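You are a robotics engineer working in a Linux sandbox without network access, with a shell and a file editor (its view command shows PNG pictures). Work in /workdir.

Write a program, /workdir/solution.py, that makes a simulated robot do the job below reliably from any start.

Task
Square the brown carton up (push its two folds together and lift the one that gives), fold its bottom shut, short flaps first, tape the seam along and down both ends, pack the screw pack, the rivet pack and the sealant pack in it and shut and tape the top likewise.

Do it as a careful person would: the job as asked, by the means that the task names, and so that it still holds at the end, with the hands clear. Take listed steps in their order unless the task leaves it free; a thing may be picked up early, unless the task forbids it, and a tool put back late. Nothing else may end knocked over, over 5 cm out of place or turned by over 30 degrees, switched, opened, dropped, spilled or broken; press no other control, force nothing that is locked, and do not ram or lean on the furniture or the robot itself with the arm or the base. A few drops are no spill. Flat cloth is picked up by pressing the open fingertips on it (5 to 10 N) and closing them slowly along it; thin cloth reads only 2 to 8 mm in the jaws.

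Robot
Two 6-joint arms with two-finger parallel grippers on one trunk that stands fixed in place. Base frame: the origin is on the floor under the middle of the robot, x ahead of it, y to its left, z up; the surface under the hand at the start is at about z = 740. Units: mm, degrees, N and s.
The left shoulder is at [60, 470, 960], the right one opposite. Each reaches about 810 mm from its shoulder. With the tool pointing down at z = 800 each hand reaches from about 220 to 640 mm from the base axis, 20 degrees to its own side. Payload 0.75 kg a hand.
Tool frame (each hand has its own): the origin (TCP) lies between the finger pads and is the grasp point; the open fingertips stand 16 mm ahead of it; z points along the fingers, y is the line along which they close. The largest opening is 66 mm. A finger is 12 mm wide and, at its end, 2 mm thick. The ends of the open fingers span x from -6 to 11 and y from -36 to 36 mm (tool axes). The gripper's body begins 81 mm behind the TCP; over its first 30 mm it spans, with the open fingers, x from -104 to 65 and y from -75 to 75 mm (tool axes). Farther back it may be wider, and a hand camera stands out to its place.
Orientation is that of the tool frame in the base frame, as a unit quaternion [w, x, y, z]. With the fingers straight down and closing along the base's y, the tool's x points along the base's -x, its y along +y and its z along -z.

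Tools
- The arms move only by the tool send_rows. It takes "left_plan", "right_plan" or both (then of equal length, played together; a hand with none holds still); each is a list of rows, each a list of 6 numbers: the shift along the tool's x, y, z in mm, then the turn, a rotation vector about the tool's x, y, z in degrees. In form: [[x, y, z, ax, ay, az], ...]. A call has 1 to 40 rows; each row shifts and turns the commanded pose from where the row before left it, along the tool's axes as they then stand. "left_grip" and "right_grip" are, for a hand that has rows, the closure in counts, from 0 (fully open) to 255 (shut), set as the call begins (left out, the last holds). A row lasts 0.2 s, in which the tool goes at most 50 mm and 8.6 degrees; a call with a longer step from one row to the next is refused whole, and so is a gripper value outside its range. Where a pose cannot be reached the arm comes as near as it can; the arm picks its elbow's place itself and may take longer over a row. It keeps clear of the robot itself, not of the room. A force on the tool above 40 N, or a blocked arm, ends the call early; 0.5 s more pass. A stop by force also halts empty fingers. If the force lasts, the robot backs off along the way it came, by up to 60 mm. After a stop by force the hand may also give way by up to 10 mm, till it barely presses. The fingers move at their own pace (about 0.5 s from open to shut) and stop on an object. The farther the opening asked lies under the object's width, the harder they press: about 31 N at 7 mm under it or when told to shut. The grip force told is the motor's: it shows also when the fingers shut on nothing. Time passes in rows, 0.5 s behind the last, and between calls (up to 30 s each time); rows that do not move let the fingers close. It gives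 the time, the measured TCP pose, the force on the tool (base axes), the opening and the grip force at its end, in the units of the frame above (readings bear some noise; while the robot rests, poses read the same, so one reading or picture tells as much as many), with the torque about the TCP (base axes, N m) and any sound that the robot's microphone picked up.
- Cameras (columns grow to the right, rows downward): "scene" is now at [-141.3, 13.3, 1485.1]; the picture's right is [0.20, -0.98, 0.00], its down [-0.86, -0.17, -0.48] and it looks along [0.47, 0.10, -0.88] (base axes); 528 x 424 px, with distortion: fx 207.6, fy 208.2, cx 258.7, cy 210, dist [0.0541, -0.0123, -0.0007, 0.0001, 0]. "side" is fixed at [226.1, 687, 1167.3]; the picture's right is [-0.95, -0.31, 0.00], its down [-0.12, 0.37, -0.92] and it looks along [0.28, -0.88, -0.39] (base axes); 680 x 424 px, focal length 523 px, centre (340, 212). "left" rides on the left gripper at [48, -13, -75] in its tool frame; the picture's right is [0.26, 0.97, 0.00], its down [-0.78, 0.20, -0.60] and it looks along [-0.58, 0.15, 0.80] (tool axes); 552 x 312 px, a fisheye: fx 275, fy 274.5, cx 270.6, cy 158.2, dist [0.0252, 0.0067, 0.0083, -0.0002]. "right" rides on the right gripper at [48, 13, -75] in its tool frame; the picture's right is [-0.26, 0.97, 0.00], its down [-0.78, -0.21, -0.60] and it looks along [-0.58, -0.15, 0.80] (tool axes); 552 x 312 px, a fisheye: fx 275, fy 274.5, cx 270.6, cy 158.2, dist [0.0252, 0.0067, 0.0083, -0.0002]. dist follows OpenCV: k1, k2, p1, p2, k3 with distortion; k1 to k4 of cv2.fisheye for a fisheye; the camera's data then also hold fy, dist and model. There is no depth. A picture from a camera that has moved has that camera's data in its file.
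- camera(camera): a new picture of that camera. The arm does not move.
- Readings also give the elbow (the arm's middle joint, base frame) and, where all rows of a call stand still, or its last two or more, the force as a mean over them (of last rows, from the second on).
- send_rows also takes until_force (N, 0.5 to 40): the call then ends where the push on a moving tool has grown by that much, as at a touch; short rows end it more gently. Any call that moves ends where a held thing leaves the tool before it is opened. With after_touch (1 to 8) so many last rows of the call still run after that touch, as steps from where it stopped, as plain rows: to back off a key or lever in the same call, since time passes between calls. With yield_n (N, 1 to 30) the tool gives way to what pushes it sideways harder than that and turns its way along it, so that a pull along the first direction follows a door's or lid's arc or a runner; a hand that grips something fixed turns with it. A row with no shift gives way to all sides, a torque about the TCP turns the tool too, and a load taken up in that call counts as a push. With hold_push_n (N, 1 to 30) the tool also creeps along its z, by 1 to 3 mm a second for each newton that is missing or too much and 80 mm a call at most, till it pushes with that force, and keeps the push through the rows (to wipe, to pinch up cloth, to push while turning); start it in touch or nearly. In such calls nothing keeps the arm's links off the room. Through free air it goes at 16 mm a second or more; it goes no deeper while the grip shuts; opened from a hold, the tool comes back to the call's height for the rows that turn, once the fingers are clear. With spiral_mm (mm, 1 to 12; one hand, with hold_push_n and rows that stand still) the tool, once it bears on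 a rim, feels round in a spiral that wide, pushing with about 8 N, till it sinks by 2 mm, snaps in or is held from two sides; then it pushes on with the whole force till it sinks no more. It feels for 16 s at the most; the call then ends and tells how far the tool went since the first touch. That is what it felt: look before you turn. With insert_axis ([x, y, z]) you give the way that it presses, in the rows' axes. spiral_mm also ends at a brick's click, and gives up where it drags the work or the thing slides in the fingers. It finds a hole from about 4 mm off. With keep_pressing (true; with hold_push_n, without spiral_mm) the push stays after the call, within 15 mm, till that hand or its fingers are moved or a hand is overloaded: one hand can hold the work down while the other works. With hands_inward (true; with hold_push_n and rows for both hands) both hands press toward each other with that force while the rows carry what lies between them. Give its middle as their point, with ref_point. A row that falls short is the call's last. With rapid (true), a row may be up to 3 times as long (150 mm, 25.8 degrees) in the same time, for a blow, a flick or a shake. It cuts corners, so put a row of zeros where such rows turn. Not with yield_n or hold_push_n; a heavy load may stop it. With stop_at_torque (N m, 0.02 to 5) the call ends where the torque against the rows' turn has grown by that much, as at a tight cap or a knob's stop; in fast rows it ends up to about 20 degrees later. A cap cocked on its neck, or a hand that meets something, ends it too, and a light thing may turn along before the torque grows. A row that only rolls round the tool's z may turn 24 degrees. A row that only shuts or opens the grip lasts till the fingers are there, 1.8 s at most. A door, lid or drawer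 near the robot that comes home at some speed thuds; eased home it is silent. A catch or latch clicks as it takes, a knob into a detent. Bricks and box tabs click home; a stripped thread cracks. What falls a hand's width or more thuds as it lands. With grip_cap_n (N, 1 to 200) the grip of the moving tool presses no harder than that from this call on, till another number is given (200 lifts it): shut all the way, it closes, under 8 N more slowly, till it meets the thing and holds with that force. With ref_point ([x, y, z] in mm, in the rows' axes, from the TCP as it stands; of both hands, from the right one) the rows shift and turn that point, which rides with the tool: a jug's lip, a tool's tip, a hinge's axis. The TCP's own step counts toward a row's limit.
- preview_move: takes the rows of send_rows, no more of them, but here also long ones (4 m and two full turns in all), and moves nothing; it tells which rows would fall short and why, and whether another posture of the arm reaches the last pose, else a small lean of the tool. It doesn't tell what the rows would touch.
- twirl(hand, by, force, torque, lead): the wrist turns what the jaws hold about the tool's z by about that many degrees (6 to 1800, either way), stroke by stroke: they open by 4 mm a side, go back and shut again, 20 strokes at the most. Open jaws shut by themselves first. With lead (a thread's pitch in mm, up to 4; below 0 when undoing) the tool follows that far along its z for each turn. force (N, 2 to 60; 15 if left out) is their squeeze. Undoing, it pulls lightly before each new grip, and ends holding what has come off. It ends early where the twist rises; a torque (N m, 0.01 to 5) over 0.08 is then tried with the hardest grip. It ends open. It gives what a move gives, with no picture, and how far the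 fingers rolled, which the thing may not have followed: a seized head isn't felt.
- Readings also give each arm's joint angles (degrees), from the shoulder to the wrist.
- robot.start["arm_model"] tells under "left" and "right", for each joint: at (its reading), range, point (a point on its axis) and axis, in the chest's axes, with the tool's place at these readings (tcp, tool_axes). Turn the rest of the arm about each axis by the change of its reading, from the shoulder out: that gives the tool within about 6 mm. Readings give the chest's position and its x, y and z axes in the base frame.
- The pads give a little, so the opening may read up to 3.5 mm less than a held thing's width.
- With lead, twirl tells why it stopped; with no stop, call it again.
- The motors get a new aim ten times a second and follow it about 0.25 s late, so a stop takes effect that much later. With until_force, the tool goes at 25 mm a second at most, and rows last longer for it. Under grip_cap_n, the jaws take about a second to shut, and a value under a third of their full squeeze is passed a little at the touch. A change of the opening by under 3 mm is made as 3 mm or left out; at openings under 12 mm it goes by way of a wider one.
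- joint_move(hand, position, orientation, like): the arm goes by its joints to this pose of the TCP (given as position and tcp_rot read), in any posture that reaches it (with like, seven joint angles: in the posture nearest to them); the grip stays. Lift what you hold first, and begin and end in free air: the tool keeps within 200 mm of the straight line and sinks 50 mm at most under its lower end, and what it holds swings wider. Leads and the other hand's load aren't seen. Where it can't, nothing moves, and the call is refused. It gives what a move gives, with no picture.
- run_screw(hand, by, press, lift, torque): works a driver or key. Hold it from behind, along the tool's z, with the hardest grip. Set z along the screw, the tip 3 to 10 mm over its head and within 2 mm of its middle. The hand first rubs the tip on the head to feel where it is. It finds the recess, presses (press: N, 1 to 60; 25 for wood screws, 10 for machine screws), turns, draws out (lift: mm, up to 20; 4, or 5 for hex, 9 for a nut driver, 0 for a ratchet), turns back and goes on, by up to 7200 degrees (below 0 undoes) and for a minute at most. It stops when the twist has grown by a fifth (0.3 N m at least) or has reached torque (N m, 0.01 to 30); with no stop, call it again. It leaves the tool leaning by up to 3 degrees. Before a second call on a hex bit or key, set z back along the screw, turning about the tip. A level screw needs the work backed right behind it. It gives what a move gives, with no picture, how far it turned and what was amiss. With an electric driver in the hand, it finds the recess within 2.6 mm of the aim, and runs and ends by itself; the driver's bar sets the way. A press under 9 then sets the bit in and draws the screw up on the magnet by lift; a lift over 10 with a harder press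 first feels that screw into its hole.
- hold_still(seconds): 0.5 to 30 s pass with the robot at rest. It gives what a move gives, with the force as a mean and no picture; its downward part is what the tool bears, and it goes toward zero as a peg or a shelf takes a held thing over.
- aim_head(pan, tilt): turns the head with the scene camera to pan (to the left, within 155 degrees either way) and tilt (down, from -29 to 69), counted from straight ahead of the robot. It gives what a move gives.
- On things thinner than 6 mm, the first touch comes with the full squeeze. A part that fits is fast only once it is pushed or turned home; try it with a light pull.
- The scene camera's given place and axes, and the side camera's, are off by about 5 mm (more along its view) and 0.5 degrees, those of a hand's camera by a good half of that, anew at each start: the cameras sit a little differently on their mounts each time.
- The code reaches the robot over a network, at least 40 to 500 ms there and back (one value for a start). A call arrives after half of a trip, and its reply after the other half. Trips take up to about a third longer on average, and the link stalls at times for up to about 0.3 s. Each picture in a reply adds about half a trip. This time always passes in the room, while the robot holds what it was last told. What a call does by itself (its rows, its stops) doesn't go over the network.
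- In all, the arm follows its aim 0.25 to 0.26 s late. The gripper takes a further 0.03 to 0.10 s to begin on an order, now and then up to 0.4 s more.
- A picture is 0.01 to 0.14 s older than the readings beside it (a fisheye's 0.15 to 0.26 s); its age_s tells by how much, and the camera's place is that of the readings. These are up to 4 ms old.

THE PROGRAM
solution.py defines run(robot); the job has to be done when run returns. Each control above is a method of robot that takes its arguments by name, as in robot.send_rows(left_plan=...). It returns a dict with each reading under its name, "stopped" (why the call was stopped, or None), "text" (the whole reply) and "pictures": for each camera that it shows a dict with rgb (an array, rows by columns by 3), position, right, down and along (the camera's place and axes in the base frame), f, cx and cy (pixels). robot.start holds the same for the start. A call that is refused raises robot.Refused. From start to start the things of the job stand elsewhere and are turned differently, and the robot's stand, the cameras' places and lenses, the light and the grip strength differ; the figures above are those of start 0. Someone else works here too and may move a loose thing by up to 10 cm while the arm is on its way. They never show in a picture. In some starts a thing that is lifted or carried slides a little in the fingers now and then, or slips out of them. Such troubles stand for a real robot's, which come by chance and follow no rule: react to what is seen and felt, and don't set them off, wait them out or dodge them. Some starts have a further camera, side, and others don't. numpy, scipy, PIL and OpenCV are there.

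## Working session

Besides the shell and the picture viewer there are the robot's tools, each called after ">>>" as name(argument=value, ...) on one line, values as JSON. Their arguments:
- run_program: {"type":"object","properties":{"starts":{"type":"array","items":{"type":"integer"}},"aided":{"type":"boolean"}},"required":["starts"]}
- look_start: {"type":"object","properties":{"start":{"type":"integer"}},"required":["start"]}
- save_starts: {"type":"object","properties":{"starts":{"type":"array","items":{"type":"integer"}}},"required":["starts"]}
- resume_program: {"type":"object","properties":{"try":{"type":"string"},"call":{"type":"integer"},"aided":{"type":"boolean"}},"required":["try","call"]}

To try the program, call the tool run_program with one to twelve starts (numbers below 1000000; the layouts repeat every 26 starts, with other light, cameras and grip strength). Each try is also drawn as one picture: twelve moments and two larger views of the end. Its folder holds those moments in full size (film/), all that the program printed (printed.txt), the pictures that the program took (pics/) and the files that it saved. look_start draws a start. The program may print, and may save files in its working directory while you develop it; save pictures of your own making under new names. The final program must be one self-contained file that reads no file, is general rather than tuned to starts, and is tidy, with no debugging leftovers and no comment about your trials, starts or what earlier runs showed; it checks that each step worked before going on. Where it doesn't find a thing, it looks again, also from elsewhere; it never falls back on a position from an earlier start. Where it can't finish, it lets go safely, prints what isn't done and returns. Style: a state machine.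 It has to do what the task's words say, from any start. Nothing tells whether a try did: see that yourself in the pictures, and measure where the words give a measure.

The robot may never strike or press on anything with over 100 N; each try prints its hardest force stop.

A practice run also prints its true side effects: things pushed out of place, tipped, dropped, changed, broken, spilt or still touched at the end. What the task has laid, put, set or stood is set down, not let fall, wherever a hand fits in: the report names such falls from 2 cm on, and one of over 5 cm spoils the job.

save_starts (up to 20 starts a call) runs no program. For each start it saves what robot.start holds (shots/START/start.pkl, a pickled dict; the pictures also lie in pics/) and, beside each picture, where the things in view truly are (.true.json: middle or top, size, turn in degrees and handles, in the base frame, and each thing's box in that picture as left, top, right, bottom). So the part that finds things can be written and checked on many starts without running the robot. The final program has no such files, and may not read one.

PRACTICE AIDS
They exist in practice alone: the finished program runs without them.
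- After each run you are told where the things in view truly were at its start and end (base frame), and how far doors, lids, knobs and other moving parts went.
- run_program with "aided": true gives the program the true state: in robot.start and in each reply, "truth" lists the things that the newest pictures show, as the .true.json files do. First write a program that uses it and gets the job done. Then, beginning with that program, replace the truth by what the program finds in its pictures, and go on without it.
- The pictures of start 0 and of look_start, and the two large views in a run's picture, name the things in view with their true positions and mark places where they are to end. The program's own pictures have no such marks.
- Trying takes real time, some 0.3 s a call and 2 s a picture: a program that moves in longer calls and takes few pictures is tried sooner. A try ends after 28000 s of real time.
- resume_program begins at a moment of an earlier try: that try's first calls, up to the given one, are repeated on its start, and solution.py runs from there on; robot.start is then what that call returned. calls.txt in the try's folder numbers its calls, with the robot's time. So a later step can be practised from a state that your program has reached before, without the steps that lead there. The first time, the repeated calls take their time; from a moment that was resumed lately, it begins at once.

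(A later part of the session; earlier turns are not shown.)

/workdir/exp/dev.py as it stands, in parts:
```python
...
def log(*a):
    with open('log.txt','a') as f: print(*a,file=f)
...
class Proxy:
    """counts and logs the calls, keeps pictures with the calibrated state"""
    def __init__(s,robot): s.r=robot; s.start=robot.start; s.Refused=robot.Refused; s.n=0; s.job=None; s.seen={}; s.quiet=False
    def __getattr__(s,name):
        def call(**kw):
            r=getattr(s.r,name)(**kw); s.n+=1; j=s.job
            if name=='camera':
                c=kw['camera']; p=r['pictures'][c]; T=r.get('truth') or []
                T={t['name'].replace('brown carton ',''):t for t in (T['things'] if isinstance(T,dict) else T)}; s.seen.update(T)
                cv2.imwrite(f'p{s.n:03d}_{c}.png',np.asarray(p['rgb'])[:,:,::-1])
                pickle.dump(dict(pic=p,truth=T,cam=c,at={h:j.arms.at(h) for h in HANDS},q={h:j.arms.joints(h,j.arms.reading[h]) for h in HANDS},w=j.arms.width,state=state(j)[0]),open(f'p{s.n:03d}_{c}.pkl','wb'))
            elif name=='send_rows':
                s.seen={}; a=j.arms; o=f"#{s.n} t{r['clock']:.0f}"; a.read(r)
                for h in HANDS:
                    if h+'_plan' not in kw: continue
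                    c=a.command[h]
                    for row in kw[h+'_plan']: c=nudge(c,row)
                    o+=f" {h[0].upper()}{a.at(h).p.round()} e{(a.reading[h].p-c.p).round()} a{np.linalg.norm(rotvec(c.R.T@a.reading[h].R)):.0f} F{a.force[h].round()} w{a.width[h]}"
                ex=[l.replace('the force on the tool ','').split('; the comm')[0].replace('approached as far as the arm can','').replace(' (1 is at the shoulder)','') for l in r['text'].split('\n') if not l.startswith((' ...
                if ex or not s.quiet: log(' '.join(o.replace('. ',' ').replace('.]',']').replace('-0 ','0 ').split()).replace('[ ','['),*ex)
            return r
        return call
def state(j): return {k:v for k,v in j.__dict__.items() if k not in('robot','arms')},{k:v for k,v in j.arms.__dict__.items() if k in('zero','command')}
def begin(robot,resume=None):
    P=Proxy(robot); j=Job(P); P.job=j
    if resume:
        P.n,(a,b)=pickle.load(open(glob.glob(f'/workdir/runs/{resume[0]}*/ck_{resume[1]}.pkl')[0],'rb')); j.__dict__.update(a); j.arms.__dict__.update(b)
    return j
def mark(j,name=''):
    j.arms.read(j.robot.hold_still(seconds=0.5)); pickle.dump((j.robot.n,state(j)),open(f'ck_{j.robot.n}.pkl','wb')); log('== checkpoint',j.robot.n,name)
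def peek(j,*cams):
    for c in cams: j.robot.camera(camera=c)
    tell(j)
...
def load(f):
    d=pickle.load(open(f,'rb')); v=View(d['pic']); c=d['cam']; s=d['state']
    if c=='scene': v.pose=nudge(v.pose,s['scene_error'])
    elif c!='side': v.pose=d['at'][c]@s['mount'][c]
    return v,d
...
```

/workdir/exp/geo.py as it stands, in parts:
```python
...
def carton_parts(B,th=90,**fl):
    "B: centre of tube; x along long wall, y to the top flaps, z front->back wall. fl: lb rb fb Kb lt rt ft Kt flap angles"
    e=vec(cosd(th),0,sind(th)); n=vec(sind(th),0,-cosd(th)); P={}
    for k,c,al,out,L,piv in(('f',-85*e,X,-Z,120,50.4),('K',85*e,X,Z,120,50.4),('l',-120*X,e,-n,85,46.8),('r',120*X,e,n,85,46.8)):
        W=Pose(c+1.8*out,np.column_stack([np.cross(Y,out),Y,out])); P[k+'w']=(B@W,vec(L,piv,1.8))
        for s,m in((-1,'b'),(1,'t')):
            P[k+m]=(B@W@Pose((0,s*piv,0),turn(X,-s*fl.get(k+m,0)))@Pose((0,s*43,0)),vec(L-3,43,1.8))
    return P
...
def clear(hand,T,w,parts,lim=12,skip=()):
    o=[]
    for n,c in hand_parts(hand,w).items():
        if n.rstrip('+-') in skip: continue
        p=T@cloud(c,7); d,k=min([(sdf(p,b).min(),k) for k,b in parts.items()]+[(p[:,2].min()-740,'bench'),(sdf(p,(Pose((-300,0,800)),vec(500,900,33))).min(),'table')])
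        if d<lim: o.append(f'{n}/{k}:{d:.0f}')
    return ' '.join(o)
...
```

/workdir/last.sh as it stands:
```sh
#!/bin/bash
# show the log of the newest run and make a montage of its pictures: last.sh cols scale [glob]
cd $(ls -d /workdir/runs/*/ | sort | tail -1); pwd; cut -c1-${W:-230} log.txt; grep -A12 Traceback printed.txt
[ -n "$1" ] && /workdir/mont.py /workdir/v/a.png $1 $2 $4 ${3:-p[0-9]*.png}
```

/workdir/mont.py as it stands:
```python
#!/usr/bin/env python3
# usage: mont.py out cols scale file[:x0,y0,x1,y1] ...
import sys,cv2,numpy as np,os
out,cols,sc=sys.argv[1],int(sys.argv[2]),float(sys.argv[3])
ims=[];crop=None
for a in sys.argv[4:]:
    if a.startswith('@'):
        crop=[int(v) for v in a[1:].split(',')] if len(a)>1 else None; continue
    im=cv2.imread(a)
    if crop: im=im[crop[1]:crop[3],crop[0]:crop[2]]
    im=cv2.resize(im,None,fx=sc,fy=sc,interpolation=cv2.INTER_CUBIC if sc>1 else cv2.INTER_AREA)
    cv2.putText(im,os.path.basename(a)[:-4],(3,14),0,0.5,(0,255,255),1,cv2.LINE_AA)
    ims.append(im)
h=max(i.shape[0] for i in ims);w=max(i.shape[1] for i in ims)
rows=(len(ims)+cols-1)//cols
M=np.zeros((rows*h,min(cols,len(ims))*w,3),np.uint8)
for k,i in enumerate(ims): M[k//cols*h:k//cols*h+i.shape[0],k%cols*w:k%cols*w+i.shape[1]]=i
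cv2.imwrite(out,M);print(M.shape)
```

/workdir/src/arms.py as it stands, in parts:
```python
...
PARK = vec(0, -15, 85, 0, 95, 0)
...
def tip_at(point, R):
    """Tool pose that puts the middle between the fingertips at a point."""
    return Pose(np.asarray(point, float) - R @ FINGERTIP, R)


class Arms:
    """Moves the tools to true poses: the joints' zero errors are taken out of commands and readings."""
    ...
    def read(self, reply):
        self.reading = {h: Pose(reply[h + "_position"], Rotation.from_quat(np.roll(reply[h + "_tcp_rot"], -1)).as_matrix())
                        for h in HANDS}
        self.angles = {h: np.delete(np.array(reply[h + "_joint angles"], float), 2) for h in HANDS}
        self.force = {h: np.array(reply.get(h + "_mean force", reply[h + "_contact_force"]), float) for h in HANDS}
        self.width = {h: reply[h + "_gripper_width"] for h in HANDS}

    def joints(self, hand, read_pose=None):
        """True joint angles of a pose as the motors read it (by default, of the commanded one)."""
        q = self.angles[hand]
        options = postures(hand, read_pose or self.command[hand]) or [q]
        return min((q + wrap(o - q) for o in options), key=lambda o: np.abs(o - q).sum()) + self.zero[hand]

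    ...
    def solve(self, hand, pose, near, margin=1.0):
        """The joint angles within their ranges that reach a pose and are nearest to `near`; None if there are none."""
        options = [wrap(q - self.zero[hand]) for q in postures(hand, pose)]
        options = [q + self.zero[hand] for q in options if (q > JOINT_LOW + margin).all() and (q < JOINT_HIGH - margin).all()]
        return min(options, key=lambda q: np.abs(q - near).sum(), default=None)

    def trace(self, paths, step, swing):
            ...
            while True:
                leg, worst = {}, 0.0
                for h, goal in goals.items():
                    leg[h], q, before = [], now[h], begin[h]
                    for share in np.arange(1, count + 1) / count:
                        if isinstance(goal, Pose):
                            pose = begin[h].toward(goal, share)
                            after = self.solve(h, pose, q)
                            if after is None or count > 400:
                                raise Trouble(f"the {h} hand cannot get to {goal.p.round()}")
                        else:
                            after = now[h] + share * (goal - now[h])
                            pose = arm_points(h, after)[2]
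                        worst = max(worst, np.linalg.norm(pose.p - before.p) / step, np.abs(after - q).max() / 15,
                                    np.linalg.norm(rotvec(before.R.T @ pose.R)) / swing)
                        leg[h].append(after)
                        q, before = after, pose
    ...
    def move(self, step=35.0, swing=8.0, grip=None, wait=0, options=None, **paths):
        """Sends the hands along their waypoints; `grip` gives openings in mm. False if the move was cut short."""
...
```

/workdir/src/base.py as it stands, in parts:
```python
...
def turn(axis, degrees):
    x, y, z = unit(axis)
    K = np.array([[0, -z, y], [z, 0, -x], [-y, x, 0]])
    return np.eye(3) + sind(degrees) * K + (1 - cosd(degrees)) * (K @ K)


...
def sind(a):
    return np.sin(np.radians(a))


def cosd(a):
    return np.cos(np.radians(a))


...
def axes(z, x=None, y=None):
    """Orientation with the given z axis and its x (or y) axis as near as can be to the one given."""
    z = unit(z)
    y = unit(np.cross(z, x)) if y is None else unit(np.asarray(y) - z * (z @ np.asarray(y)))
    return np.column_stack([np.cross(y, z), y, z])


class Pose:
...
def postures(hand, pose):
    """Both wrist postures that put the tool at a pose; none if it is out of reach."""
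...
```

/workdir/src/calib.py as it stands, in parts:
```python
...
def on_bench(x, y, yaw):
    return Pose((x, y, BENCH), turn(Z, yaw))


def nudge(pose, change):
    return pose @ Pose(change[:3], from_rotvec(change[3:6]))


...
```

```bash
cd /workdir && cat > solution.py <<'E'
import sys; sys.path.insert(0,'/workdir/exp')
from geo import *
C=on_bench(427,-155,-92); H=120
def hold(G,s,gap,tau=20,roll=0):
    return G@Pose(R=turn(X,-roll))@tip_at((s*(124+gap),0,0),axes(-s*cosd(tau)*X+sind(tau)*Y,x=Y))
both=lambda f:dict(left=f(-1),right=f(1))
G=lambda th:C@Pose((H*cosd(th),0,4+H*sind(th)))
up=G(90)+75*Z; dn=C@Pose((0,30,134))
def run(robot):
    j=begin(robot,('014',70)); a=j.arms
    a.move(right=a.aim('right')+vec(0,-80,60))
    a.move(left=a.solve('left',hold(G(90),-1,40)+100*Z,PARK),right=a.solve('right',hold(G(50),1,60)+120*Z,PARK))
    a.move(left=hold(G(90),-1,20),right=hold(G(50),1,60)); peek(j,'side')
    a.move(step=8,left=hold(G(90),-1,5),right=[hold(G(t),1,25*cosd(t)/sind(t)) for t in (50,60,70,80,90)]); peek(j,'side')
    a.move(step=4,**both(lambda s:[hold(G(90),s,-9)])); peek(j,'side')
    a.move(step=15,**both(lambda s:[hold(up,s,-9)])); peek(j,'side')
    a.move(step=15,swing=6,**both(lambda s:[hold(up,s,-9,roll=r) for r in (15,30,45)])); peek(j,'side')
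    a.move(step=15,swing=6,**both(lambda s:[hold(up,s,-9,roll=r) for r in (60,75,90)])); peek(j,'side'); log(a.angles)
    a.move(step=6,**both(lambda s:[hold(dn,s,-9,roll=90)])); peek(j,'side')
    mark(j)
    a.move(step=8,**both(lambda s:[hold(dn,s,45,roll=90)])); peek(j,'side')
    mark(j)
if __name__=='__main__':
    for h,s in zip(HANDS,(-1,1)):
        for t in (50,70,90):
            T=hold(G(t),s,25*cosd(t)/sind(t)); print(h,t,postures(h,T),clear(h,T,45,carton_parts(C@Pose((85*cosd(t),0,4+85*sind(t))),t)))
        for r in (45,90): print(h,r,postures(h,hold(up,s,0,roll=r)))
E
python3 solution.py
```

```text
left 50 [array([ 49.6,  56.4,  86.7, 152.8,  56.3, 105.9]), array([ 49.6,  56.4,  86.7, -27.2, -56.3, -74.1])] tip-/lw:-2
left 70 [array([ 47.5,  51.2,  93.3, 150.8,  58.1, 106.4]), array([ 47.5,  51.2,  93.3, -29.2, -58.1, -73.6])] tip-/lw:-1
left 90 [array([ 44.5,  47.8,  99.8, 148.4,  61.6, 106.3]), array([ 44.5,  47.8,  99.8, -31.6, -61.6, -73.7])] tip+/lw:-1 tip-/lw:-1
left 45 [array([ 42.5,  31.6,  97.8, 119.8,  39.9, 176.9]), array([ 42.5,  31.6,  97.8, -60.2, -39.9,  -3.1])]
left 90 [array([  38.4,   35.8,   84.7,   89.1,   49.2, -113.6]), array([ 38.4,  35.8,  84.7, -90.9, -49.2,  66.4])]
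right 50 [array([-21. ,  44.3, 127.5,  91. ,  89.9,  98.2]), array([-21. ,  44.3, 127.5, -89. , -89.9, -81.8])] tip-/rw:-2
right 70 [array([-11.8,  39.5, 131.6, 100.1,  88.4,  98.7]), array([-11.8,  39.5, 131.6, -79.9, -88.4, -81.3])] tip-/rw:-1
right 90 [array([ -1.6,  37.8, 133. , 110.1,  86.8,  98.6]), array([ -1.6,  37.8, 133. , -69.9, -86.8, -81.4])] tip+/rw:-1 tip-/rw:-1
right 45 [array([ -1.6,  13.4, 131.2,  93.8,  70.1, 169.7]), array([ -1.6,  13.4, 131.2, -86.2, -70.1, -10.3])]
right 90 [array([  -1.7,   17. ,  118.4,   75.9,   75.7, -133.6]), array([  -1.7,   17. ,  118.4, -104.1,  -75.7,   46.4])]
```

>>> resume_program(try="014_start75", call=70, aided=true)

```text
start 75: the program crashed; ended at 140 s after 12 calls; force stops 0; side effects: parcel right is still touched; parcel left is still touched; picture: runs/021_start75/film.png
truly, at the start (base frame, mm): brown carton middle [426.0, -145.0, 742.0], turned -90.0 degrees; screw pack middle [327.0, 110.0, 760.0], turned -103.0 degrees; brown carton inside top [382.0, -145.0, 828.0], turned -90.0 degrees; rivet pack middle [467.0, 156.0, 758.0], turned -95.0 degrees; sealant pack middle [556.0, 111.0, 757.0], turned -10.0 degrees; brown carton left wall middle [426.0, -110.0, 749.0], turned to 2.0 degrees (shut 90.0, open 0.0); brown carton left bottom flap middle [336.0, -110.0, 749.0], turned to 0.0 degrees (shut 90.0, open 0.0); brown carton front bottom flap middle [333.0, -145.0, 742.0], turned to 0.0 degrees (shut 90.0, open 0.0); brown carton back wall middle [427.0, -315.0, 752.0], turned to 178.0 degrees (shut 90.0, open 0.0); brown carton back bottom flap middle [334.0, -315.0, 752.0], turned to 0.0 degrees (shut 90.0, open 0.0); brown carton left top flap middle [516.0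, -109.0, 749.0], turned to 0.0 degrees (shut 90.0, open 0.0); brown carton front top flap middle [520.0, -144.0, 742.0], turned to 0.0 degrees (shut 90.0, open 0.0); brown carton right bottom flap middle [338.0, -350.0, 745.0], turned to -0.0 degrees (shut 90.0, open 0.0); brown carton right wall middle [428.0, -350.0, 745.0], turned to 2.0 degrees (shut 90.0, open 0.0); brown carton back top flap middle [521.0, -314.0, 752.0], turned to 0.0 degrees (shut 90.0, open 0.0); brown carton right top flap middle [517.0, -349.0, 745.0], turned to -0.0 degrees (shut 90.0, open 0.0)
truly, at the end (base frame, mm): brown carton middle [362.0, -149.0, 821.0], turned -93.0 degrees; screw pack middle [327.0, 110.0, 760.0], turned -103.0 degrees; brown carton inside top [372.0, -143.0, 918.0], turned -93.0 degrees; rivet pack middle [467.0, 156.0, 758.0], turned -95.0 degrees; sealant pack middle [556.0, 111.0, 757.0], turned -10.0 degrees; brown carton right wall middle [402.0, -273.0, 902.0], turned to 86.6 degrees (shut 90.0, open 0.0); brown carton left wall middle [416.0, -30.0, 886.0], turned to 86.6 degrees (shut 90.0, open 0.0); brown carton right bottom flap middle [327.0, -265.0, 951.0], turned to -0.0 degrees (shut 90.0, open 0.0); brown carton left bottom flap middle [341.0, -22.0, 935.0], turned to 0.0 degrees (shut 90.0, open 0.0); brown carton right top flap middle [477.0, -280.0, 853.0], turned to -0.0 degrees (shut 90.0, open 0.0); brown carton left top flap middle [491.0, -37.0, 837.0], turned to 0.0 degrees (shut 90.0, open 0.0); brown carton back wall middle [456.0, -154.0, 967.0], turned to 93.4 degrees (shut 90.0, open 0.0); brown carton back bottom flap middle [378.0, -146.0, 1018.0], turned to 0.1 degrees (shut 90.0, open 0.0); brown carton back top flap middle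 [535.0, -162.0, 916.0], turned to 0.0 degrees (shut 90.0, open 0.0); brown carton front bottom flap middle [284.0, -141.0, 872.0], turned to 0.2 degrees (shut 90.0, open 0.0); brown carton front top flap middle [441.0, -156.0, 771.0], turned to 2.1 degrees (shut 90.0, open 0.0)
truly, parts that move: brown carton left wall turns from 90 (shut) to 0 (open) degrees: 2 at the start, 2 to 86.6 on the way, 86.6 at the end; brown carton left bottom flap turns from 90 (shut) to 0 (open) degrees: 0 at the start, 0 to 0 on the way, 0 at the end; brown carton front bottom flap turns from 90 (shut) to 0 (open) degrees: 0 at the start, 0 to 0.2 on the way, 0.2 at the end; brown carton back wall turns from 90 (shut) to 0 (open) degrees: 178 at the start, 93.4 to 178 on the way, 93.4 at the end; brown carton back bottom flap turns from 90 (shut) to 0 (open) degrees: 0 at the start, 0 to 0.1 on the way, 0.1 at the end; brown carton left top flap turns from 90 (shut) to 0 (open) degrees: 0 at the start, 0 to 0 on the way, 0 at the end; brown carton front top flap turns from 90 (shut) to 0 (open) degrees: 0 at the start, 0 to 2.1 on the way, 2.1 at the end; brown carton right bottom flap turns from 90 (shut) to 0 (open) degrees: -0 at the start, -0 to -0 on the way, -0 at the end
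Traceback (most recent call last):
  File "solution.py", line 18, in run
    a.move(step=15,swing=6,**both(lambda s:[hold(up,s,-9,roll=r) for r in (60,75,90)])); peek(j,'side'); log(a.angles)
    ~~~~~~^^^^^^^^^^^^^^^^^^^^^^^^^^^^^^^^^^^^^^^^^^^^^^^^^^^^^^^^^^^^^^^^^^^^^^^^^^^^^
  File "/workdir/src/arms.py", line 93, in move
    rows = {h: r + r[-1:] * wait for h, r in self.trace(paths, step, swing).items()}
                                             ~~~~~~~~~~^^^^^^^^^^^^^^^^^^^^
  File "/workdir/src/arms.py", line 70, in trace
    raise Trouble(f"the {h} hand cannot get to {goal.p.round()}")
dev.Trouble: the left hand cannot get to [427. -26. 946.]
```

```bash
cd /workdir && ./last.sh 4 0.52
```

```text
/workdir/runs/021_start75
#71 t119 R[421 -460 1011] e[-3 2 -6] a1 F[1 0 -2] w44.8
#72 t126 L[429 24 973] e[4 1 9] a1 F[1 -1 1] w44.8 R[409 -427 959] e[0 3 3] a1 F[0 0 2] w44.8
#73 t128 L[426 6 868] e[1 2 4] a1 F[-4 4 4] w44.8 R[409 -427 840] e[0 3 4] a2 F[-2 1 3] w44.8
   truth@74: [carton 430 -155 742 y-92 t0] lw=56 [gun 446 -568 769 y16 t0] rw=56
#75 t133 L[430 -8 868] e[6 5 4] a1 F[-3 8 6] w44.1 R[422 -303 865] e[8 -10 1] a3 F[1 -8 -4] w45.2
   truth@76: [carton 438 -112 742 y-91 t0] lw=71 [gun 446 -568 769 y16 t0] rw=71
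#77 t135 L[442 -10 870] e[18 16 6] a3 F[-5 16 6] w44.1 R[426 -301 866] e[11 -18 2] a4 F[0 -11 -2] w45.2
   truth@78: [carton 448 -122 742 y-93 t0] lw=75 [gun 446 -568 769 y16 t0] rw=75
#79 t137 L[442 -13 927] e[19 13 -12] a3 F[5 2 -5] w45.2 R[421 -291 939] e[7 -8 0] a2 F[2 -6 -4] w44.8
   truth@80: [carton 443 -151 801 y-94 t3] lw=86 rw=86
#81 t139 L[438 -13 926] e[12 13 -19] a3 F[-2 8 -5] w45.2 R[418 -292 942] e[2 -8 -3] a2 F[0 -6 -3] w44.8
   truth@82: [carton 362 -149 821 y-93 t33] lw=87 rw=87
Traceback (most recent call last):
  File "solution.py", line 18, in run
    a.move(step=15,swing=6,**both(lambda s:[hold(up,s,-9,roll=r) for r in (60,75,90)])); peek(j,'side'); log(a.angles)
    ~~~~~~^^^^^^^^^^^^^^^^^^^^^^^^^^^^^^^^^^^^^^^^^^^^^^^^^^^^^^^^^^^^^^^^^^^^^^^^^^^^^
  File "/workdir/src/arms.py", line 93, in move
    rows = {h: r + r[-1:] * wait for h, r in self.trace(paths, step, swing).items()}
                                             ~~~~~~~~~~^^^^^^^^^^^^^^^^^^^^
  File "/workdir/src/arms.py", line 70, in trace
    raise Trouble(f"the {h} hand cannot get to {goal.p.round()}")
(440, 1416, 3)
```

View /workdir/v/a.png

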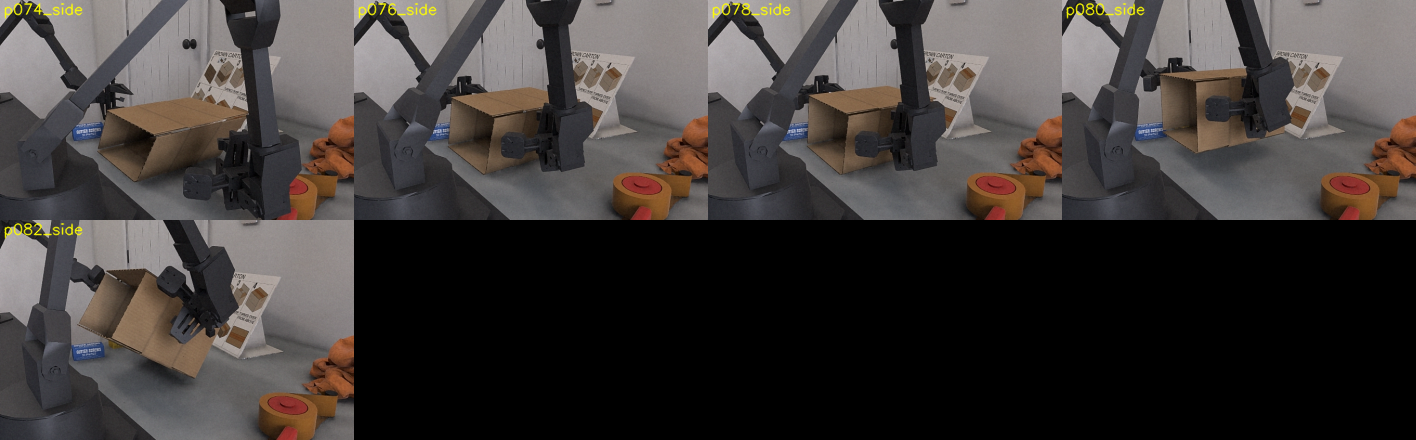

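```bash
cd /workdir && python3 - <<'E'
s=open('solution.py').read()
s=s.replace("H=120","H=100").replace("+100*Z,PARK)","+100*Z,vec(45,45,100,-30,-60,-70))").replace("+120*Z,PARK))","+120*Z,PARK),grip=dict(left=64,right=64))").replace("-9","-14").replace("+75*Z","+95*Z").replace("(0,30,134)","(0,10,134)")
s=s.replace("right=hold(G(50),1,60)); peek(j,'side')","right=hold(G(50),1,60)+15*Z)")
open('solution.py','w').write(s)
E
```

```text
(no output)
```

>>> resume_program(try="014_start75", call=70, aided=true)

```text
start 75: the program crashed; ended at 119 s after 1 calls; force stops 0; side effects: none; picture: runs/022_start75/film.png
truly, at the start (base frame, mm): brown carton middle [426.0, -145.0, 742.0], turned -90.0 degrees; screw pack middle [327.0, 110.0, 760.0], turned -103.0 degrees; brown carton inside top [382.0, -145.0, 828.0], turned -90.0 degrees; rivet pack middle [467.0, 156.0, 758.0], turned -95.0 degrees; sealant pack middle [556.0, 111.0, 757.0], turned -10.0 degrees; brown carton left wall middle [426.0, -110.0, 749.0], turned to 2.0 degrees (shut 90.0, open 0.0); brown carton left bottom flap middle [336.0, -110.0, 749.0], turned to 0.0 degrees (shut 90.0, open 0.0); brown carton front bottom flap middle [333.0, -145.0, 742.0], turned to 0.0 degrees (shut 90.0, open 0.0); brown carton back wall middle [427.0, -315.0, 752.0], turned to 178.0 degrees (shut 90.0, open 0.0); brown carton back bottom flap middle [334.0, -315.0, 752.0], turned to 0.0 degrees (shut 90.0, open 0.0); brown carton left top flap middle [516.0, -109.0, 749.0], turned to 0.0 degrees (shut 90.0, open 0.0); brown carton front top flap middle [520.0, -144.0, 742.0], turned to 0.0 degrees (shut 90.0, open 0.0); brown carton right bottom flap middle [338.0, -350.0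, 745.0], turned to -0.0 degrees (shut 90.0, open 0.0); brown carton right wall middle [428.0, -350.0, 745.0], turned to 2.0 degrees (shut 90.0, open 0.0); brown carton back top flap middle [521.0, -314.0, 752.0], turned to 0.0 degrees (shut 90.0, open 0.0); brown carton right top flap middle [517.0, -349.0, 745.0], turned to -0.0 degrees (shut 90.0, open 0.0)
truly, at the end (base frame, mm): brown carton middle [430.0, -155.0, 742.0], turned -92.0 degrees; screw pack middle [327.0, 110.0, 760.0], turned -103.0 degrees; rivet pack middle [467.0, 156.0, 758.0], turned -95.0 degrees; sealant pack middle [556.0, 111.0, 757.0], turned -10.0 degrees; brown carton right wall middle [426.0, -324.0, 813.0], turned to 56.0 degrees (shut 90.0, open 0.0); brown carton back wall middle [428.0, -250.0, 887.0], turned to 124.0 degrees (shut 90.0, open 0.0); brown carton left wall middle [432.0, -81.0, 815.0], turned to 56.0 degrees (shut 90.0, open 0.0); brown carton right top flap middle [516.0, -327.0, 813.0], turned to -0.0 degrees (shut 90.0, open 0.0); brown carton right bottom flap middle [336.0, -322.0, 813.0], turned to -0.0 degrees (shut 90.0, open 0.0); brown carton back top flap middle [522.0, -253.0, 886.0], turned to 0.0 degrees (shut 90.0, open 0.0); brown carton back bottom flap middle [334.0, -248.0, 886.0], turned to 0.1 degrees (shut 90.0, open 0.0); brown carton left bottom flap middle [342.0, -79.0, 815.0], turned to 0.0 degrees (shut 90.0, open 0.0); red tape gun middle [446.0, -568.0, 769.0], turned 16.0 degrees; brown carton left top flap middle [522.0, -84.0, 815.0], turned to 0.0 degrees (shut 90.0, open 0.0); brown carton front bottom flap middle [337.0, -153.0, 742.0], turned to 0.2 degrees (shut 90.0, open 0.0); brown carton front top flap middle [524.0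, -158.0, 743.0], turned to 1.2 degrees (shut 90.0, open 0.0)
truly, parts that move: brown carton left wall turns from 90 (shut) to 0 (open) degrees: 2 at the start, 2 to 56 on the way, 56 at the end; brown carton left bottom flap turns from 90 (shut) to 0 (open) degrees: 0 at the start, 0 to 0 on the way, 0 at the end; brown carton front bottom flap turns from 90 (shut) to 0 (open) degrees: 0 at the start, 0 to 0.2 on the way, 0.2 at the end; brown carton back wall turns from 90 (shut) to 0 (open) degrees: 178 at the start, 124 to 178 on the way, 124 at the end; brown carton back bottom flap turns from 90 (shut) to 0 (open) degrees: 0 at the start, 0 to 0.1 on the way, 0.1 at the end; brown carton left top flap turns from 90 (shut) to 0 (open) degrees: 0 at the start, 0 to 0 on the way, 0 at the end; brown carton front top flap turns from 90 (shut) to 0 (open) degrees: 0 at the start, 0 to 1.2 on the way, 1.2 at the end; brown carton right bottom flap turns from 90 (shut) to 0 (open) degrees: -0 at the start, -0 to -0 on the way, -0 at the end
Traceback (most recent call last):
  File "solution.py", line 12, in run
    a.move(left=a.solve('left',hold(G(90),-1,40)+100*Z,vec(45,45,100,-30,-60,-70)),right=a.solve('right',hold(G(50),1,60)+120*Z,PARK),grip=dict(left=64,right=64))
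    ~~~~~~^^^^^^^^^^^^^^^^^^^^^^^^^^^^^^^^^^^^^^^^^^^^^^^^^^^^^^^^^^^^^^^^^^^^^^^^^^^^^^^^^^^^^^^^^^^^^^^^^^^^^^^^^^^^^^^^^^^^^^^^^^^^^^^^^^^^^^^^^^^^^^^^^^^^^^^^
  File "/workdir/src/arms.py", line 93, in move
    rows = {h: r + r[-1:] * wait for h, r in self.trace(paths, step, swing).items()}
                                             ~~~~~~~~~~^^^^^^^^^^^^^^^^^^^^
  File "/workdir/src/arms.py", line 72, in trace
    after = now[h] + share * (goal - now[h])
                              ~~~~~^~~~~~~~
TypeError: unsupported operand type(s) for -: 'NoneType' and 'float'
```

```bash
cd /workdir && ./last.sh 4 0.52
```

```text
/workdir/runs/022_start75
#71 t119 R[421 -459 1011] e[-3 2 -6] a1 F[2 1 -1] w44.8
Traceback (most recent call last):
  File "solution.py", line 12, in run
    a.move(left=a.solve('left',hold(G(90),-1,40)+100*Z,vec(45,45,100,-30,-60,-70)),right=a.solve('right',hold(G(50),1,60)+120*Z,PARK),grip=dict(left=64,right=64))
    ~~~~~~^^^^^^^^^^^^^^^^^^^^^^^^^^^^^^^^^^^^^^^^^^^^^^^^^^^^^^^^^^^^^^^^^^^^^^^^^^^^^^^^^^^^^^^^^^^^^^^^^^^^^^^^^^^^^^^^^^^^^^^^^^^^^^^^^^^^^^^^^^^^^^^^^^^^^^^^
  File "/workdir/src/arms.py", line 93, in move
    rows = {h: r + r[-1:] * wait for h, r in self.trace(paths, step, swing).items()}
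                                             ~~~~~~~~~~^^^^^^^^^^^^^^^^^^^^
  File "/workdir/src/arms.py", line 72, in trace
    after = now[h] + share * (goal - now[h])[ WARN:0@0.016] global loadsave.cpp:275 findDecoder imread_('p[0-9]*.png'): can't open/read file: check file path/integrity
Traceback (most recent call last):
  File "/workdir/mont.py", line 11, in <module>
    im=cv2.resize(im,None,fx=sc,fy=sc,interpolation=cv2.INTER_CUBIC if sc>1 else cv2.INTER_AREA)
cv2.error: OpenCV(4.12.0) /io/opencv/modules/imgproc/src/resize.cpp:4208: error: (-215:Assertion failed) !ssize.empty() in function 'resize'
```

View /workdir/v/a.png

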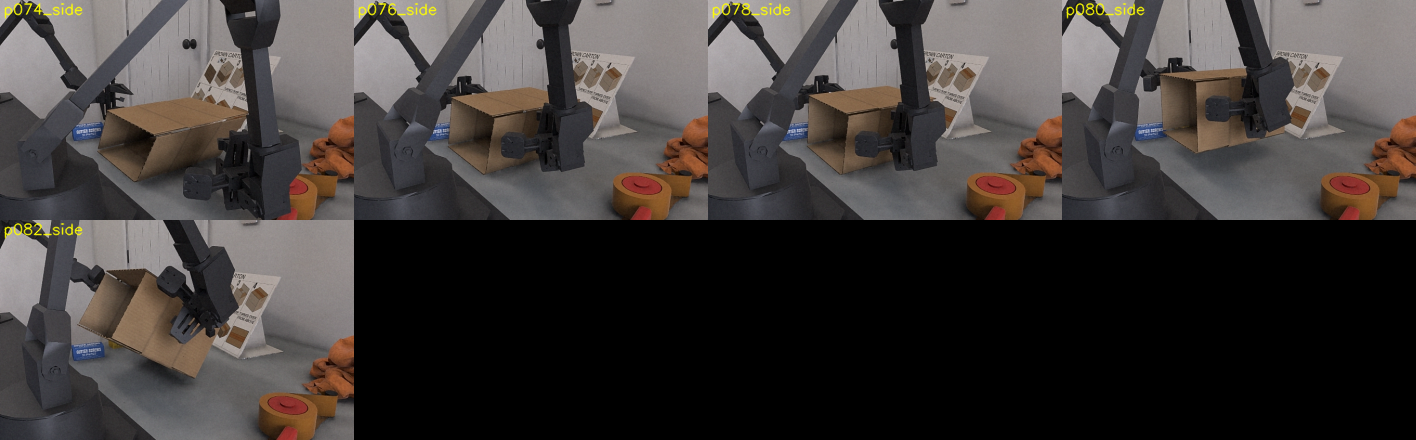

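```bash
cd /workdir && sed -i "s/if k in('zero','command')}/if k in('zero','command','angles')}/; s/; grep -A12 Traceback printed.txt//" exp/dev.py last.sh && sed -i 's/^\[ -n "\$1" \]/python3 -c "import cv2,numpy;cv2.imwrite(\\"\/workdir\/v\/a.png\\",numpy.zeros((8,8,3)))"; [ -n "$1" ]/' last.sh && cat > dry.py <<'E'
#!/usr/bin/env python3
# kinematic dry run of solution.py: prints the joint angles after each move with -v
import sys,os,runpy; sys.path.insert(0,'/workdir/exp'); os.makedirs('/tmp/dry',exist_ok=True); os.chdir('/tmp/dry'); open('log.txt','w')
import dev; from dev import *
class Fake:
    Refused=KeyError
    def __init__(s):
        s.start=pickle.load(open('/workdir/shots/75/start.pkl' if os.path.exists('/workdir/shots/75') else '/workdir/shots/23/start.pkl','rb')); s.a=Arms(s); s.t=0
    def reply(s,**k):
        r=dict(s.start,text='',stopped=None,clock=s.t)
        for h in HANDS:
            c=s.a.command[h]; q=s.a.angles[h]
            r.update({h+'_position':c.p,h+'_tcp_rot':np.roll(Rotation.from_matrix(c.R).as_quat(),1),h+'_joint angles':np.insert(q,2,0),h+'_gripper_width':s.a.width[h]})
        return r
    def send_rows(s,**k):
        o=''
        for h in HANDS:
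            if h+'_grip' in k: s.a.width[h]=66*(1-k[h+'_grip']/255)
            Q=[]
            for row in k.get(h+'_plan',[]):
                s.a.command[h]=nudge(s.a.command[h],row); s.a.angles[h]=s.a.joints(h); Q.append(s.a.angles[h])
            if Q: Q=np.array(Q); n=len(Q); o+=f' {h[0]} {s.a.command[h].p.round()} {Q[-1].round()} |J5|>{np.abs(Q[:,4]).min():.0f}'
        s.t+=n*.2+.7
        if '-v' in sys.argv: print(f't{s.t:.0f}',' '.join(o.replace('.','').split()))
        return s.reply()
    def camera(s,camera):
        r=s.reply(); r['pictures']=dict(r['pictures']); r['pictures'].setdefault(camera,r['pictures']['scene']); return r
    def __getattr__(s,n): return s.reply
F=Fake(); b=dev.begin
def begin(robot,resume=None):
    j=b(robot,resume); F.a.command=dict(j.arms.command); F.a.angles=dict(j.arms.angles)
    for h in HANDS: F.a.angles[h]=F.a.joints(h)
    j.arms.read(F.reply()); return j
dev.begin=begin
runpy.run_path('/workdir/solution.py')['run'](F); print('dry ok, time',round(F.t))
E
chmod +x dry.py; sed -i 's/-155,-142/-155,-92/' solution.py; ./dry.py -v 2>&1 | tail -20
```

```text
t1 r [ 426 -460 1016] [ 16 5 97 -28 87 -69] |J5|>85
t9 l [439 37 954] [ 39 32 110 -35 -60 -69] |J5|>0 r [ 414 -420 939] [-26 24 131 88 91 116] |J5|>87
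t11 l [441 17 854] [ 41 49 103 -29 -67 -77] |J5|>63 r [ 413 -420 833] [-26 45 125 87 90 100] |J5|>90
t15 l [441 2 854] [ 43 50 100 -28 -65 -76] |J5|>65 r [ 418 -296 842] [ -2 42 131 111 87 96] |J5|>87
t16 l [440 -17 854] [ 45 51 97 -27 -63 -76] |J5|>63 r [ 419 -282 842] [ 1 42 131 114 87 96] |J5|>87
t19 l [438 -18 949] [ 45 37 101 -30 -54 -70] |J5|>54 r [ 419 -282 938] [ 1 22 136 113 81 111] |J5|>81
t21 l [436 -22 955] [ 43 32 96 -57 -40 -4] |J5|>40 r [ 422 -282 944] [ 1 13 131 97 68 170] |J5|>68
Traceback (most recent call last):
  File "/workdir/./dry.py", line 35, in <module>
    runpy.run_path('/workdir/solution.py')['run'](F); print('dry ok, time',round(F.t))
    ~~~~~~~~~~~~~~~~~~~~~~~~~~~~~~~~~~~~~~~~~~~~~^^^
  File "/workdir/solution.py", line 18, in run
    a.move(step=15,swing=6,**both(lambda s:[hold(up,s,-14,roll=r) for r in (60,75,90)])); peek(j,'side'); log(a.angles)
    ~~~~~~^^^^^^^^^^^^^^^^^^^^^^^^^^^^^^^^^^^^^^^^^^^^^^^^^^^^^^^^^^^^^^^^^^^^^^^^^^^^^^
  File "/workdir/src/arms.py", line 93, in move
    rows = {h: r + r[-1:] * wait for h, r in self.trace(paths, step, swing).items()}
                                             ~~~~~~~~~~^^^^^^^^^^^^^^^^^^^^
  File "/workdir/src/arms.py", line 70, in trace
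    raise Trouble(f"the {h} hand cannot get to {goal.p.round()}")
dev.Trouble: the left hand cannot get to [427. -31. 946.]
```

>>> resume_program(try="014_start75", call=70, aided=true)

```text
start 75: the program crashed; ended at 139 s after 11 calls; force stops 0; side effects: parcel right is still touched; parcel left is still touched; picture: runs/023_start75/film.png
truly, at the start (base frame, mm): brown carton middle [426.0, -145.0, 742.0], turned -90.0 degrees; screw pack middle [327.0, 110.0, 760.0], turned -103.0 degrees; brown carton inside top [382.0, -145.0, 828.0], turned -90.0 degrees; rivet pack middle [467.0, 156.0, 758.0], turned -95.0 degrees; sealant pack middle [556.0, 111.0, 757.0], turned -10.0 degrees; brown carton left wall middle [426.0, -110.0, 749.0], turned to 2.0 degrees (shut 90.0, open 0.0); brown carton left bottom flap middle [336.0, -110.0, 749.0], turned to 0.0 degrees (shut 90.0, open 0.0); brown carton front bottom flap middle [333.0, -145.0, 742.0], turned to 0.0 degrees (shut 90.0, open 0.0); brown carton back wall middle [427.0, -315.0, 752.0], turned to 178.0 degrees (shut 90.0, open 0.0); brown carton back bottom flap middle [334.0, -315.0, 752.0], turned to 0.0 degrees (shut 90.0, open 0.0); brown carton left top flap middle [516.0, -109.0, 749.0], turned to 0.0 degrees (shut 90.0, open 0.0); brown carton front top flap middle [520.0, -144.0, 742.0], turned to 0.0 degrees (shut 90.0, open 0.0); brown carton right bottom flap middle [338.0, -350.0, 745.0], turned to -0.0 degrees (shut 90.0, open 0.0); brown carton right wall middle [428.0, -350.0, 745.0], turned to 2.0 degrees (shut 90.0, open 0.0); brown carton back top flap middle [521.0, -314.0, 752.0], turned to 0.0 degrees (shut 90.0, open 0.0); brown carton right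 top flap middle [517.0, -349.0, 745.0], turned to -0.0 degrees (shut 90.0, open 0.0)
truly, at the end (base frame, mm): brown carton middle [362.0, -147.0, 850.0], turned -93.0 degrees; screw pack middle [327.0, 110.0, 760.0], turned -103.0 degrees; brown carton inside top [394.0, -139.0, 942.0], turned -93.0 degrees; rivet pack middle [467.0, 156.0, 758.0], turned -95.0 degrees; sealant pack middle [556.0, 111.0, 757.0], turned -10.0 degrees; brown carton right wall middle [418.0, -273.0, 923.0], turned to 84.7 degrees (shut 90.0, open 0.0); brown carton left wall middle [430.0, -30.0, 898.0], turned to 84.7 degrees (shut 90.0, open 0.0); brown carton left bottom flap middle [368.0, -21.0, 963.0], turned to 0.0 degrees (shut 90.0, open 0.0); brown carton right bottom flap middle [356.0, -263.0, 988.0], turned to -0.0 degrees (shut 90.0, open 0.0); brown carton right top flap middle [480.0, -282.0, 858.0], turned to -0.0 degrees (shut 90.0, open 0.0); brown carton left top flap middle [492.0, -40.0, 833.0], turned to 0.0 degrees (shut 90.0, open 0.0); brown carton back wall middle [486.0, -156.0, 971.0], turned to 95.3 degrees (shut 90.0, open 0.0); brown carton back bottom flap middle [422.0, -146.0, 1038.0], turned to 0.1 degrees (shut 90.0, open 0.0); brown carton back top flap middle [551.0, -166.0, 903.0], turned to 0.0 degrees (shut 90.0, open 0.0); brown carton front bottom flap middle [297.0, -137.0, 918.0], turned to 0.2 degrees (shut 90.0, open 0.0); brown carton front top flap middle [427.0, -157.0, 783.0], turned to 1.2 degrees (shut 90.0, open 0.0)
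truly, parts that move: brown carton left wall turns from 90 (shut) to 0 (open) degrees: 2 at the start, 2 to 88.9 on the way, 84.7 at the end; brown carton left bottom flap turns from 90 (shut) to 0 (open) degrees: 0 at the start, 0 to 0 on the way, 0 at the end; brown carton front bottom flap turns from 90 (shut) to 0 (open) degrees: 0 at the start, 0 to 0.2 on the way, 0.2 at the end; brown carton back wall turns from 90 (shut) to 0 (open) degrees: 178 at the start, 91.1 to 178 on the way, 95.3 at the end; brown carton back bottom flap turns from 90 (shut) to 0 (open) degrees: 0 at the start, 0 to 0.1 on the way, 0.1 at the end; brown carton left top flap turns from 90 (shut) to 0 (open) degrees: 0 at the start, 0 to 0 on the way, 0 at the end; brown carton front top flap turns from 90 (shut) to 0 (open) degrees: 0 at the start, 0 to 1.2 on the way, 1.2 at the end; brown carton right bottom flap turns from 90 (shut) to 0 (open) degrees: -0 at the start, -0 to -0 on the way, -0 at the end
Traceback (most recent call last):
  File "solution.py", line 18, in run
    a.move(step=15,swing=6,**both(lambda s:[hold(up,s,-14,roll=r) for r in (60,75,90)])); peek(j,'side'); log(a.angles)
    ~~~~~~^^^^^^^^^^^^^^^^^^^^^^^^^^^^^^^^^^^^^^^^^^^^^^^^^^^^^^^^^^^^^^^^^^^^^^^^^^^^^^
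  File "/workdir/src/arms.py", line 93, in move
    rows = {h: r + r[-1:] * wait for h, r in self.trace(paths, step, swing).items()}
                                             ~~~~~~~~~~^^^^^^^^^^^^^^^^^^^^
  File "/workdir/src/arms.py", line 70, in trace
    raise Trouble(f"the {h} hand cannot get to {goal.p.round()}")
dev.Trouble: the left hand cannot get to [427. -31. 946.]
```

```bash
cd /workdir && ./last.sh 4 0.52
```

```text
/workdir/runs/023_start75
#71 t119 R[421 -459 1011] e[-3 2 -6] a1 F[2 1 -1] w44.8
#72 t126 L[429 24 953] e[4 1 9] a1 F[1 -1 1] w63.8 R[410 -414 944] e[1 3 4] a1 F[1 0 2] w63.8
#73 t128 L[426 5 848] e[2 2 4] a1 F[-4 4 4] w63.8 R[410 -413 839] e[0 4 3] a1 F[-2 1 3] w63.8
#74 t132 L[433 -6 850] e[9 6 6] a1 F[-4 9 7] w62.3 R[422 -303 845] e[8 -11 1] a3 F[1 -8 -4] w64.2
   truth@75: [carton 439 -124 742 y-92 t0] lw=73 rw=73
#76 t134 L[448 -12 852] e[24 20 8] a3 F[-5 15 8] w63.1 R[423 -291 846] e[9 -12 2] a3 F[-2 -10 -1] w64.2
   truth@77: [carton 447 -150 742 y-95 t0] lw=89 [gun 446 -568 769 y16 t0] rw=89
#78 t136 L[447 -14 924] e[23 18 -15] a3 F[5 5 -5] w63.8 R[424 -291 939] e[9 -13 -0] a3 F[2 -9 -4] w64.2
   truth@79: [carton 445 -151 823 y-95 t5] lw=84 [gun 446 -568 769 y16 t0] rw=84
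#80 t139 L[441 -13 920] e[16 18 -25] a3 F[-2 11 -6] w64.2 R[421 -291 941] e[5 -12 -4] a2 F[-1 -9 -3] w64.2
   truth@81: [carton 362 -147 850 y-93 t47] lw=85 rw=85
(220, 1416, 3)[ WARN:0@0.011] global loadsave.cpp:1063 imwrite_ Unsupported depth image for selected encoder is fallbacked to CV_8U.
```

View /workdir/v/a.png

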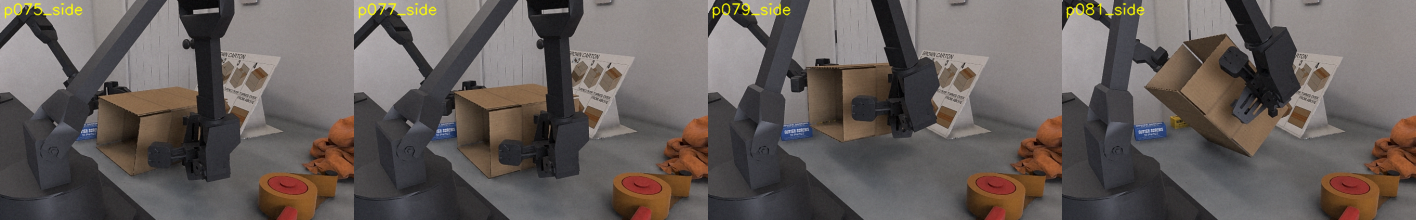

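```bash
cd /workdir && python3 - <<'E'
s=open('solution.py').read()
s=s.replace("+120*Z,PARK)","+120*Z,vec(-20,40,130,-90,-90,-80))")
open('solution.py','w').write(s)
s=open('exp/dev.py').read()
s=s.replace("""                    o+=f" {h[0]""","""                    if not r['stopped']: open('joints.txt','a').write(json.dumps([h,s.n,a.joints(h,c).tolist(),a.joints(h,a.reading[h]).tolist(),a.zero[h].tolist(),list(r[h+'_contact_force']),list(r[h+'_torque'])])+'\\n')
                    o+=f" {h[0]""")
open('exp/dev.py','w').write(s)
s=open('src/arms.py').read()
s=s.replace("if after is None or count > 400:","if after is None or count > 60 and np.abs(after - q).max() > 60:")
open('src/arms.py','w').write(s)
E
sed -i 's/numpy.zeros((8,8,3))/numpy.zeros((8,8,3),numpy.uint8)/' last.sh; ./dry.py -v 2>&1 | tail -5
```

```text
t18 l [436 -22 955] [ 43 32 96 -57 -40 -4] |J5|>40 r [ 419 -280 949] [ 1 13 131 -83 -69 -10] |J5|>69
t21 l [438 -24 959] [ 38 37 83 -88 -50 66] |J5|>40 r [ 424 -279 951] [ 0 17 118 -102 -75 47] |J5|>69
t24 l [450 -24 894] [ 38 45 81 -82 -50 58] |J5|>50 r [ 435 -280 886] [ 0 28 117 -99 -73 37] |J5|>73
t26 l [452 34 895] [ 32 40 92 -82 -55 51] |J5|>51 r [ 432 -339 886] [ -9 28 116 -106 -78 36] |J5|>74
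dry ok, time 26
```

>>> resume_program(try="014_start75", call=70, aided=true)

```text
start 75: the program ran to its end; ended at 148 s after 19 calls; force stops 0; side effects: parcel left top is still touched; parcel front bottom is still touched; picture: runs/024_start75/film.png
truly, at the start (base frame, mm): brown carton middle [426.0, -145.0, 742.0], turned -90.0 degrees; screw pack middle [327.0, 110.0, 760.0], turned -103.0 degrees; brown carton inside top [382.0, -145.0, 828.0], turned -90.0 degrees; rivet pack middle [467.0, 156.0, 758.0], turned -95.0 degrees; sealant pack middle [556.0, 111.0, 757.0], turned -10.0 degrees; brown carton left wall middle [426.0, -110.0, 749.0], turned to 2.0 degrees (shut 90.0, open 0.0); brown carton left bottom flap middle [336.0, -110.0, 749.0], turned to 0.0 degrees (shut 90.0, open 0.0); brown carton front bottom flap middle [333.0, -145.0, 742.0], turned to 0.0 degrees (shut 90.0, open 0.0); brown carton back wall middle [427.0, -315.0, 752.0], turned to 178.0 degrees (shut 90.0, open 0.0); brown carton back bottom flap middle [334.0, -315.0, 752.0], turned to 0.0 degrees (shut 90.0, open 0.0); brown carton left top flap middle [516.0, -109.0, 749.0], turned to 0.0 degrees (shut 90.0, open 0.0); brown carton front top flap middle [520.0, -144.0, 742.0], turned to 0.0 degrees (shut 90.0, open 0.0); brown carton right bottom flap middle [338.0, -350.0, 745.0], turned to -0.0 degrees (shut 90.0, open 0.0); brown carton right wall middle [428.0, -350.0, 745.0], turned to 2.0 degrees (shut 90.0, open 0.0); brown carton back top flap middle [521.0, -314.0, 752.0], turned to 0.0 degrees (shut 90.0, open 0.0); brown carton right top flap middle [517.0, -349.0, 745.0], turned to -0.0 degrees (shut 90.0, open 0.0)
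truly, at the end (base frame, mm): brown carton middle [321.0, -44.0, 792.0], turned -53.0 degrees; screw pack middle [316.0, 145.0, 760.0], turned -74.0 degrees; brown carton inside top [316.0, -48.0, 889.0], turned -53.0 degrees; rivet pack middle [467.0, 156.0, 758.0], turned -95.0 degrees; sealant pack middle [556.0, 111.0, 757.0], turned -10.0 degrees; brown carton left top flap middle [371.0, 64.0, 809.0], turned to -0.7 degrees (shut 90.0, open 0.0); brown carton back top flap middle [505.0, -70.0, 856.0], turned to 0.0 degrees (shut 90.0, open 0.0); brown carton right bottom flap middle [386.0, -230.0, 877.0], turned to -0.0 degrees (shut 90.0, open 0.0); brown carton front top flap middle [390.0, 9.0, 757.0], turned to 3.1 degrees (shut 90.0, open 0.0); brown carton left wall middle [306.0, 14.0, 844.0], turned to 39.1 degrees (shut 90.0, open 0.0); brown carton back wall middle [437.0, -122.0, 894.0], turned to 140.9 degrees (shut 90.0, open 0.0); brown carton right wall middle [452.0, -180.0, 841.0], turned to 39.1 degrees (shut 90.0, open 0.0); brown carton back bottom flap middle [368.0, -174.0, 931.0], turned to 0.1 degrees (shut 90.0, open 0.0); brown carton right top flap middle [518.0, -129.0, 806.0], turned to 0.2 degrees (shut 90.0, open 0.0); brown carton left bottom flap middle [240.0, -36.0, 880.0], turned to 0.0 degrees (shut 90.0, open 0.0); brown carton front bottom flap middle [253.0, -96.0, 830.0], turned to 1.1 degrees (shut 90.0, open 0.0)
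truly, parts that move: brown carton left wall turns from 90 (shut) to 0 (open) degrees: 2 at the start, 2 to 88.9 on the way, 39.1 at the end; brown carton left bottom flap turns from 90 (shut) to 0 (open) degrees: 0 at the start, 0 to 0 on the way, 0 at the end; brown carton front bottom flap turns from 90 (shut) to 0 (open) degrees: 0 at the start, 0 to 1.1 on the way, 1.1 at the end; brown carton back wall turns from 90 (shut) to 0 (open) degrees: 178 at the start, 91.1 to 178 on the way, 140.9 at the end; brown carton back bottom flap turns from 90 (shut) to 0 (open) degrees: 0 at the start, 0 to 0.1 on the way, 0.1 at the end; brown carton left top flap turns from 90 (shut) to 0 (open) degrees: 0 at the start, -1.1 to 0.9 on the way, -0.7 at the end; brown carton front top flap turns from 90 (shut) to 0 (open) degrees: 0 at the start, 0 to 3.1 on the way, 3.1 at the end; brown carton right bottom flap turns from 90 (shut) to 0 (open) degrees: -0 at the start, -0 to -0 on the way, -0 at the end
```

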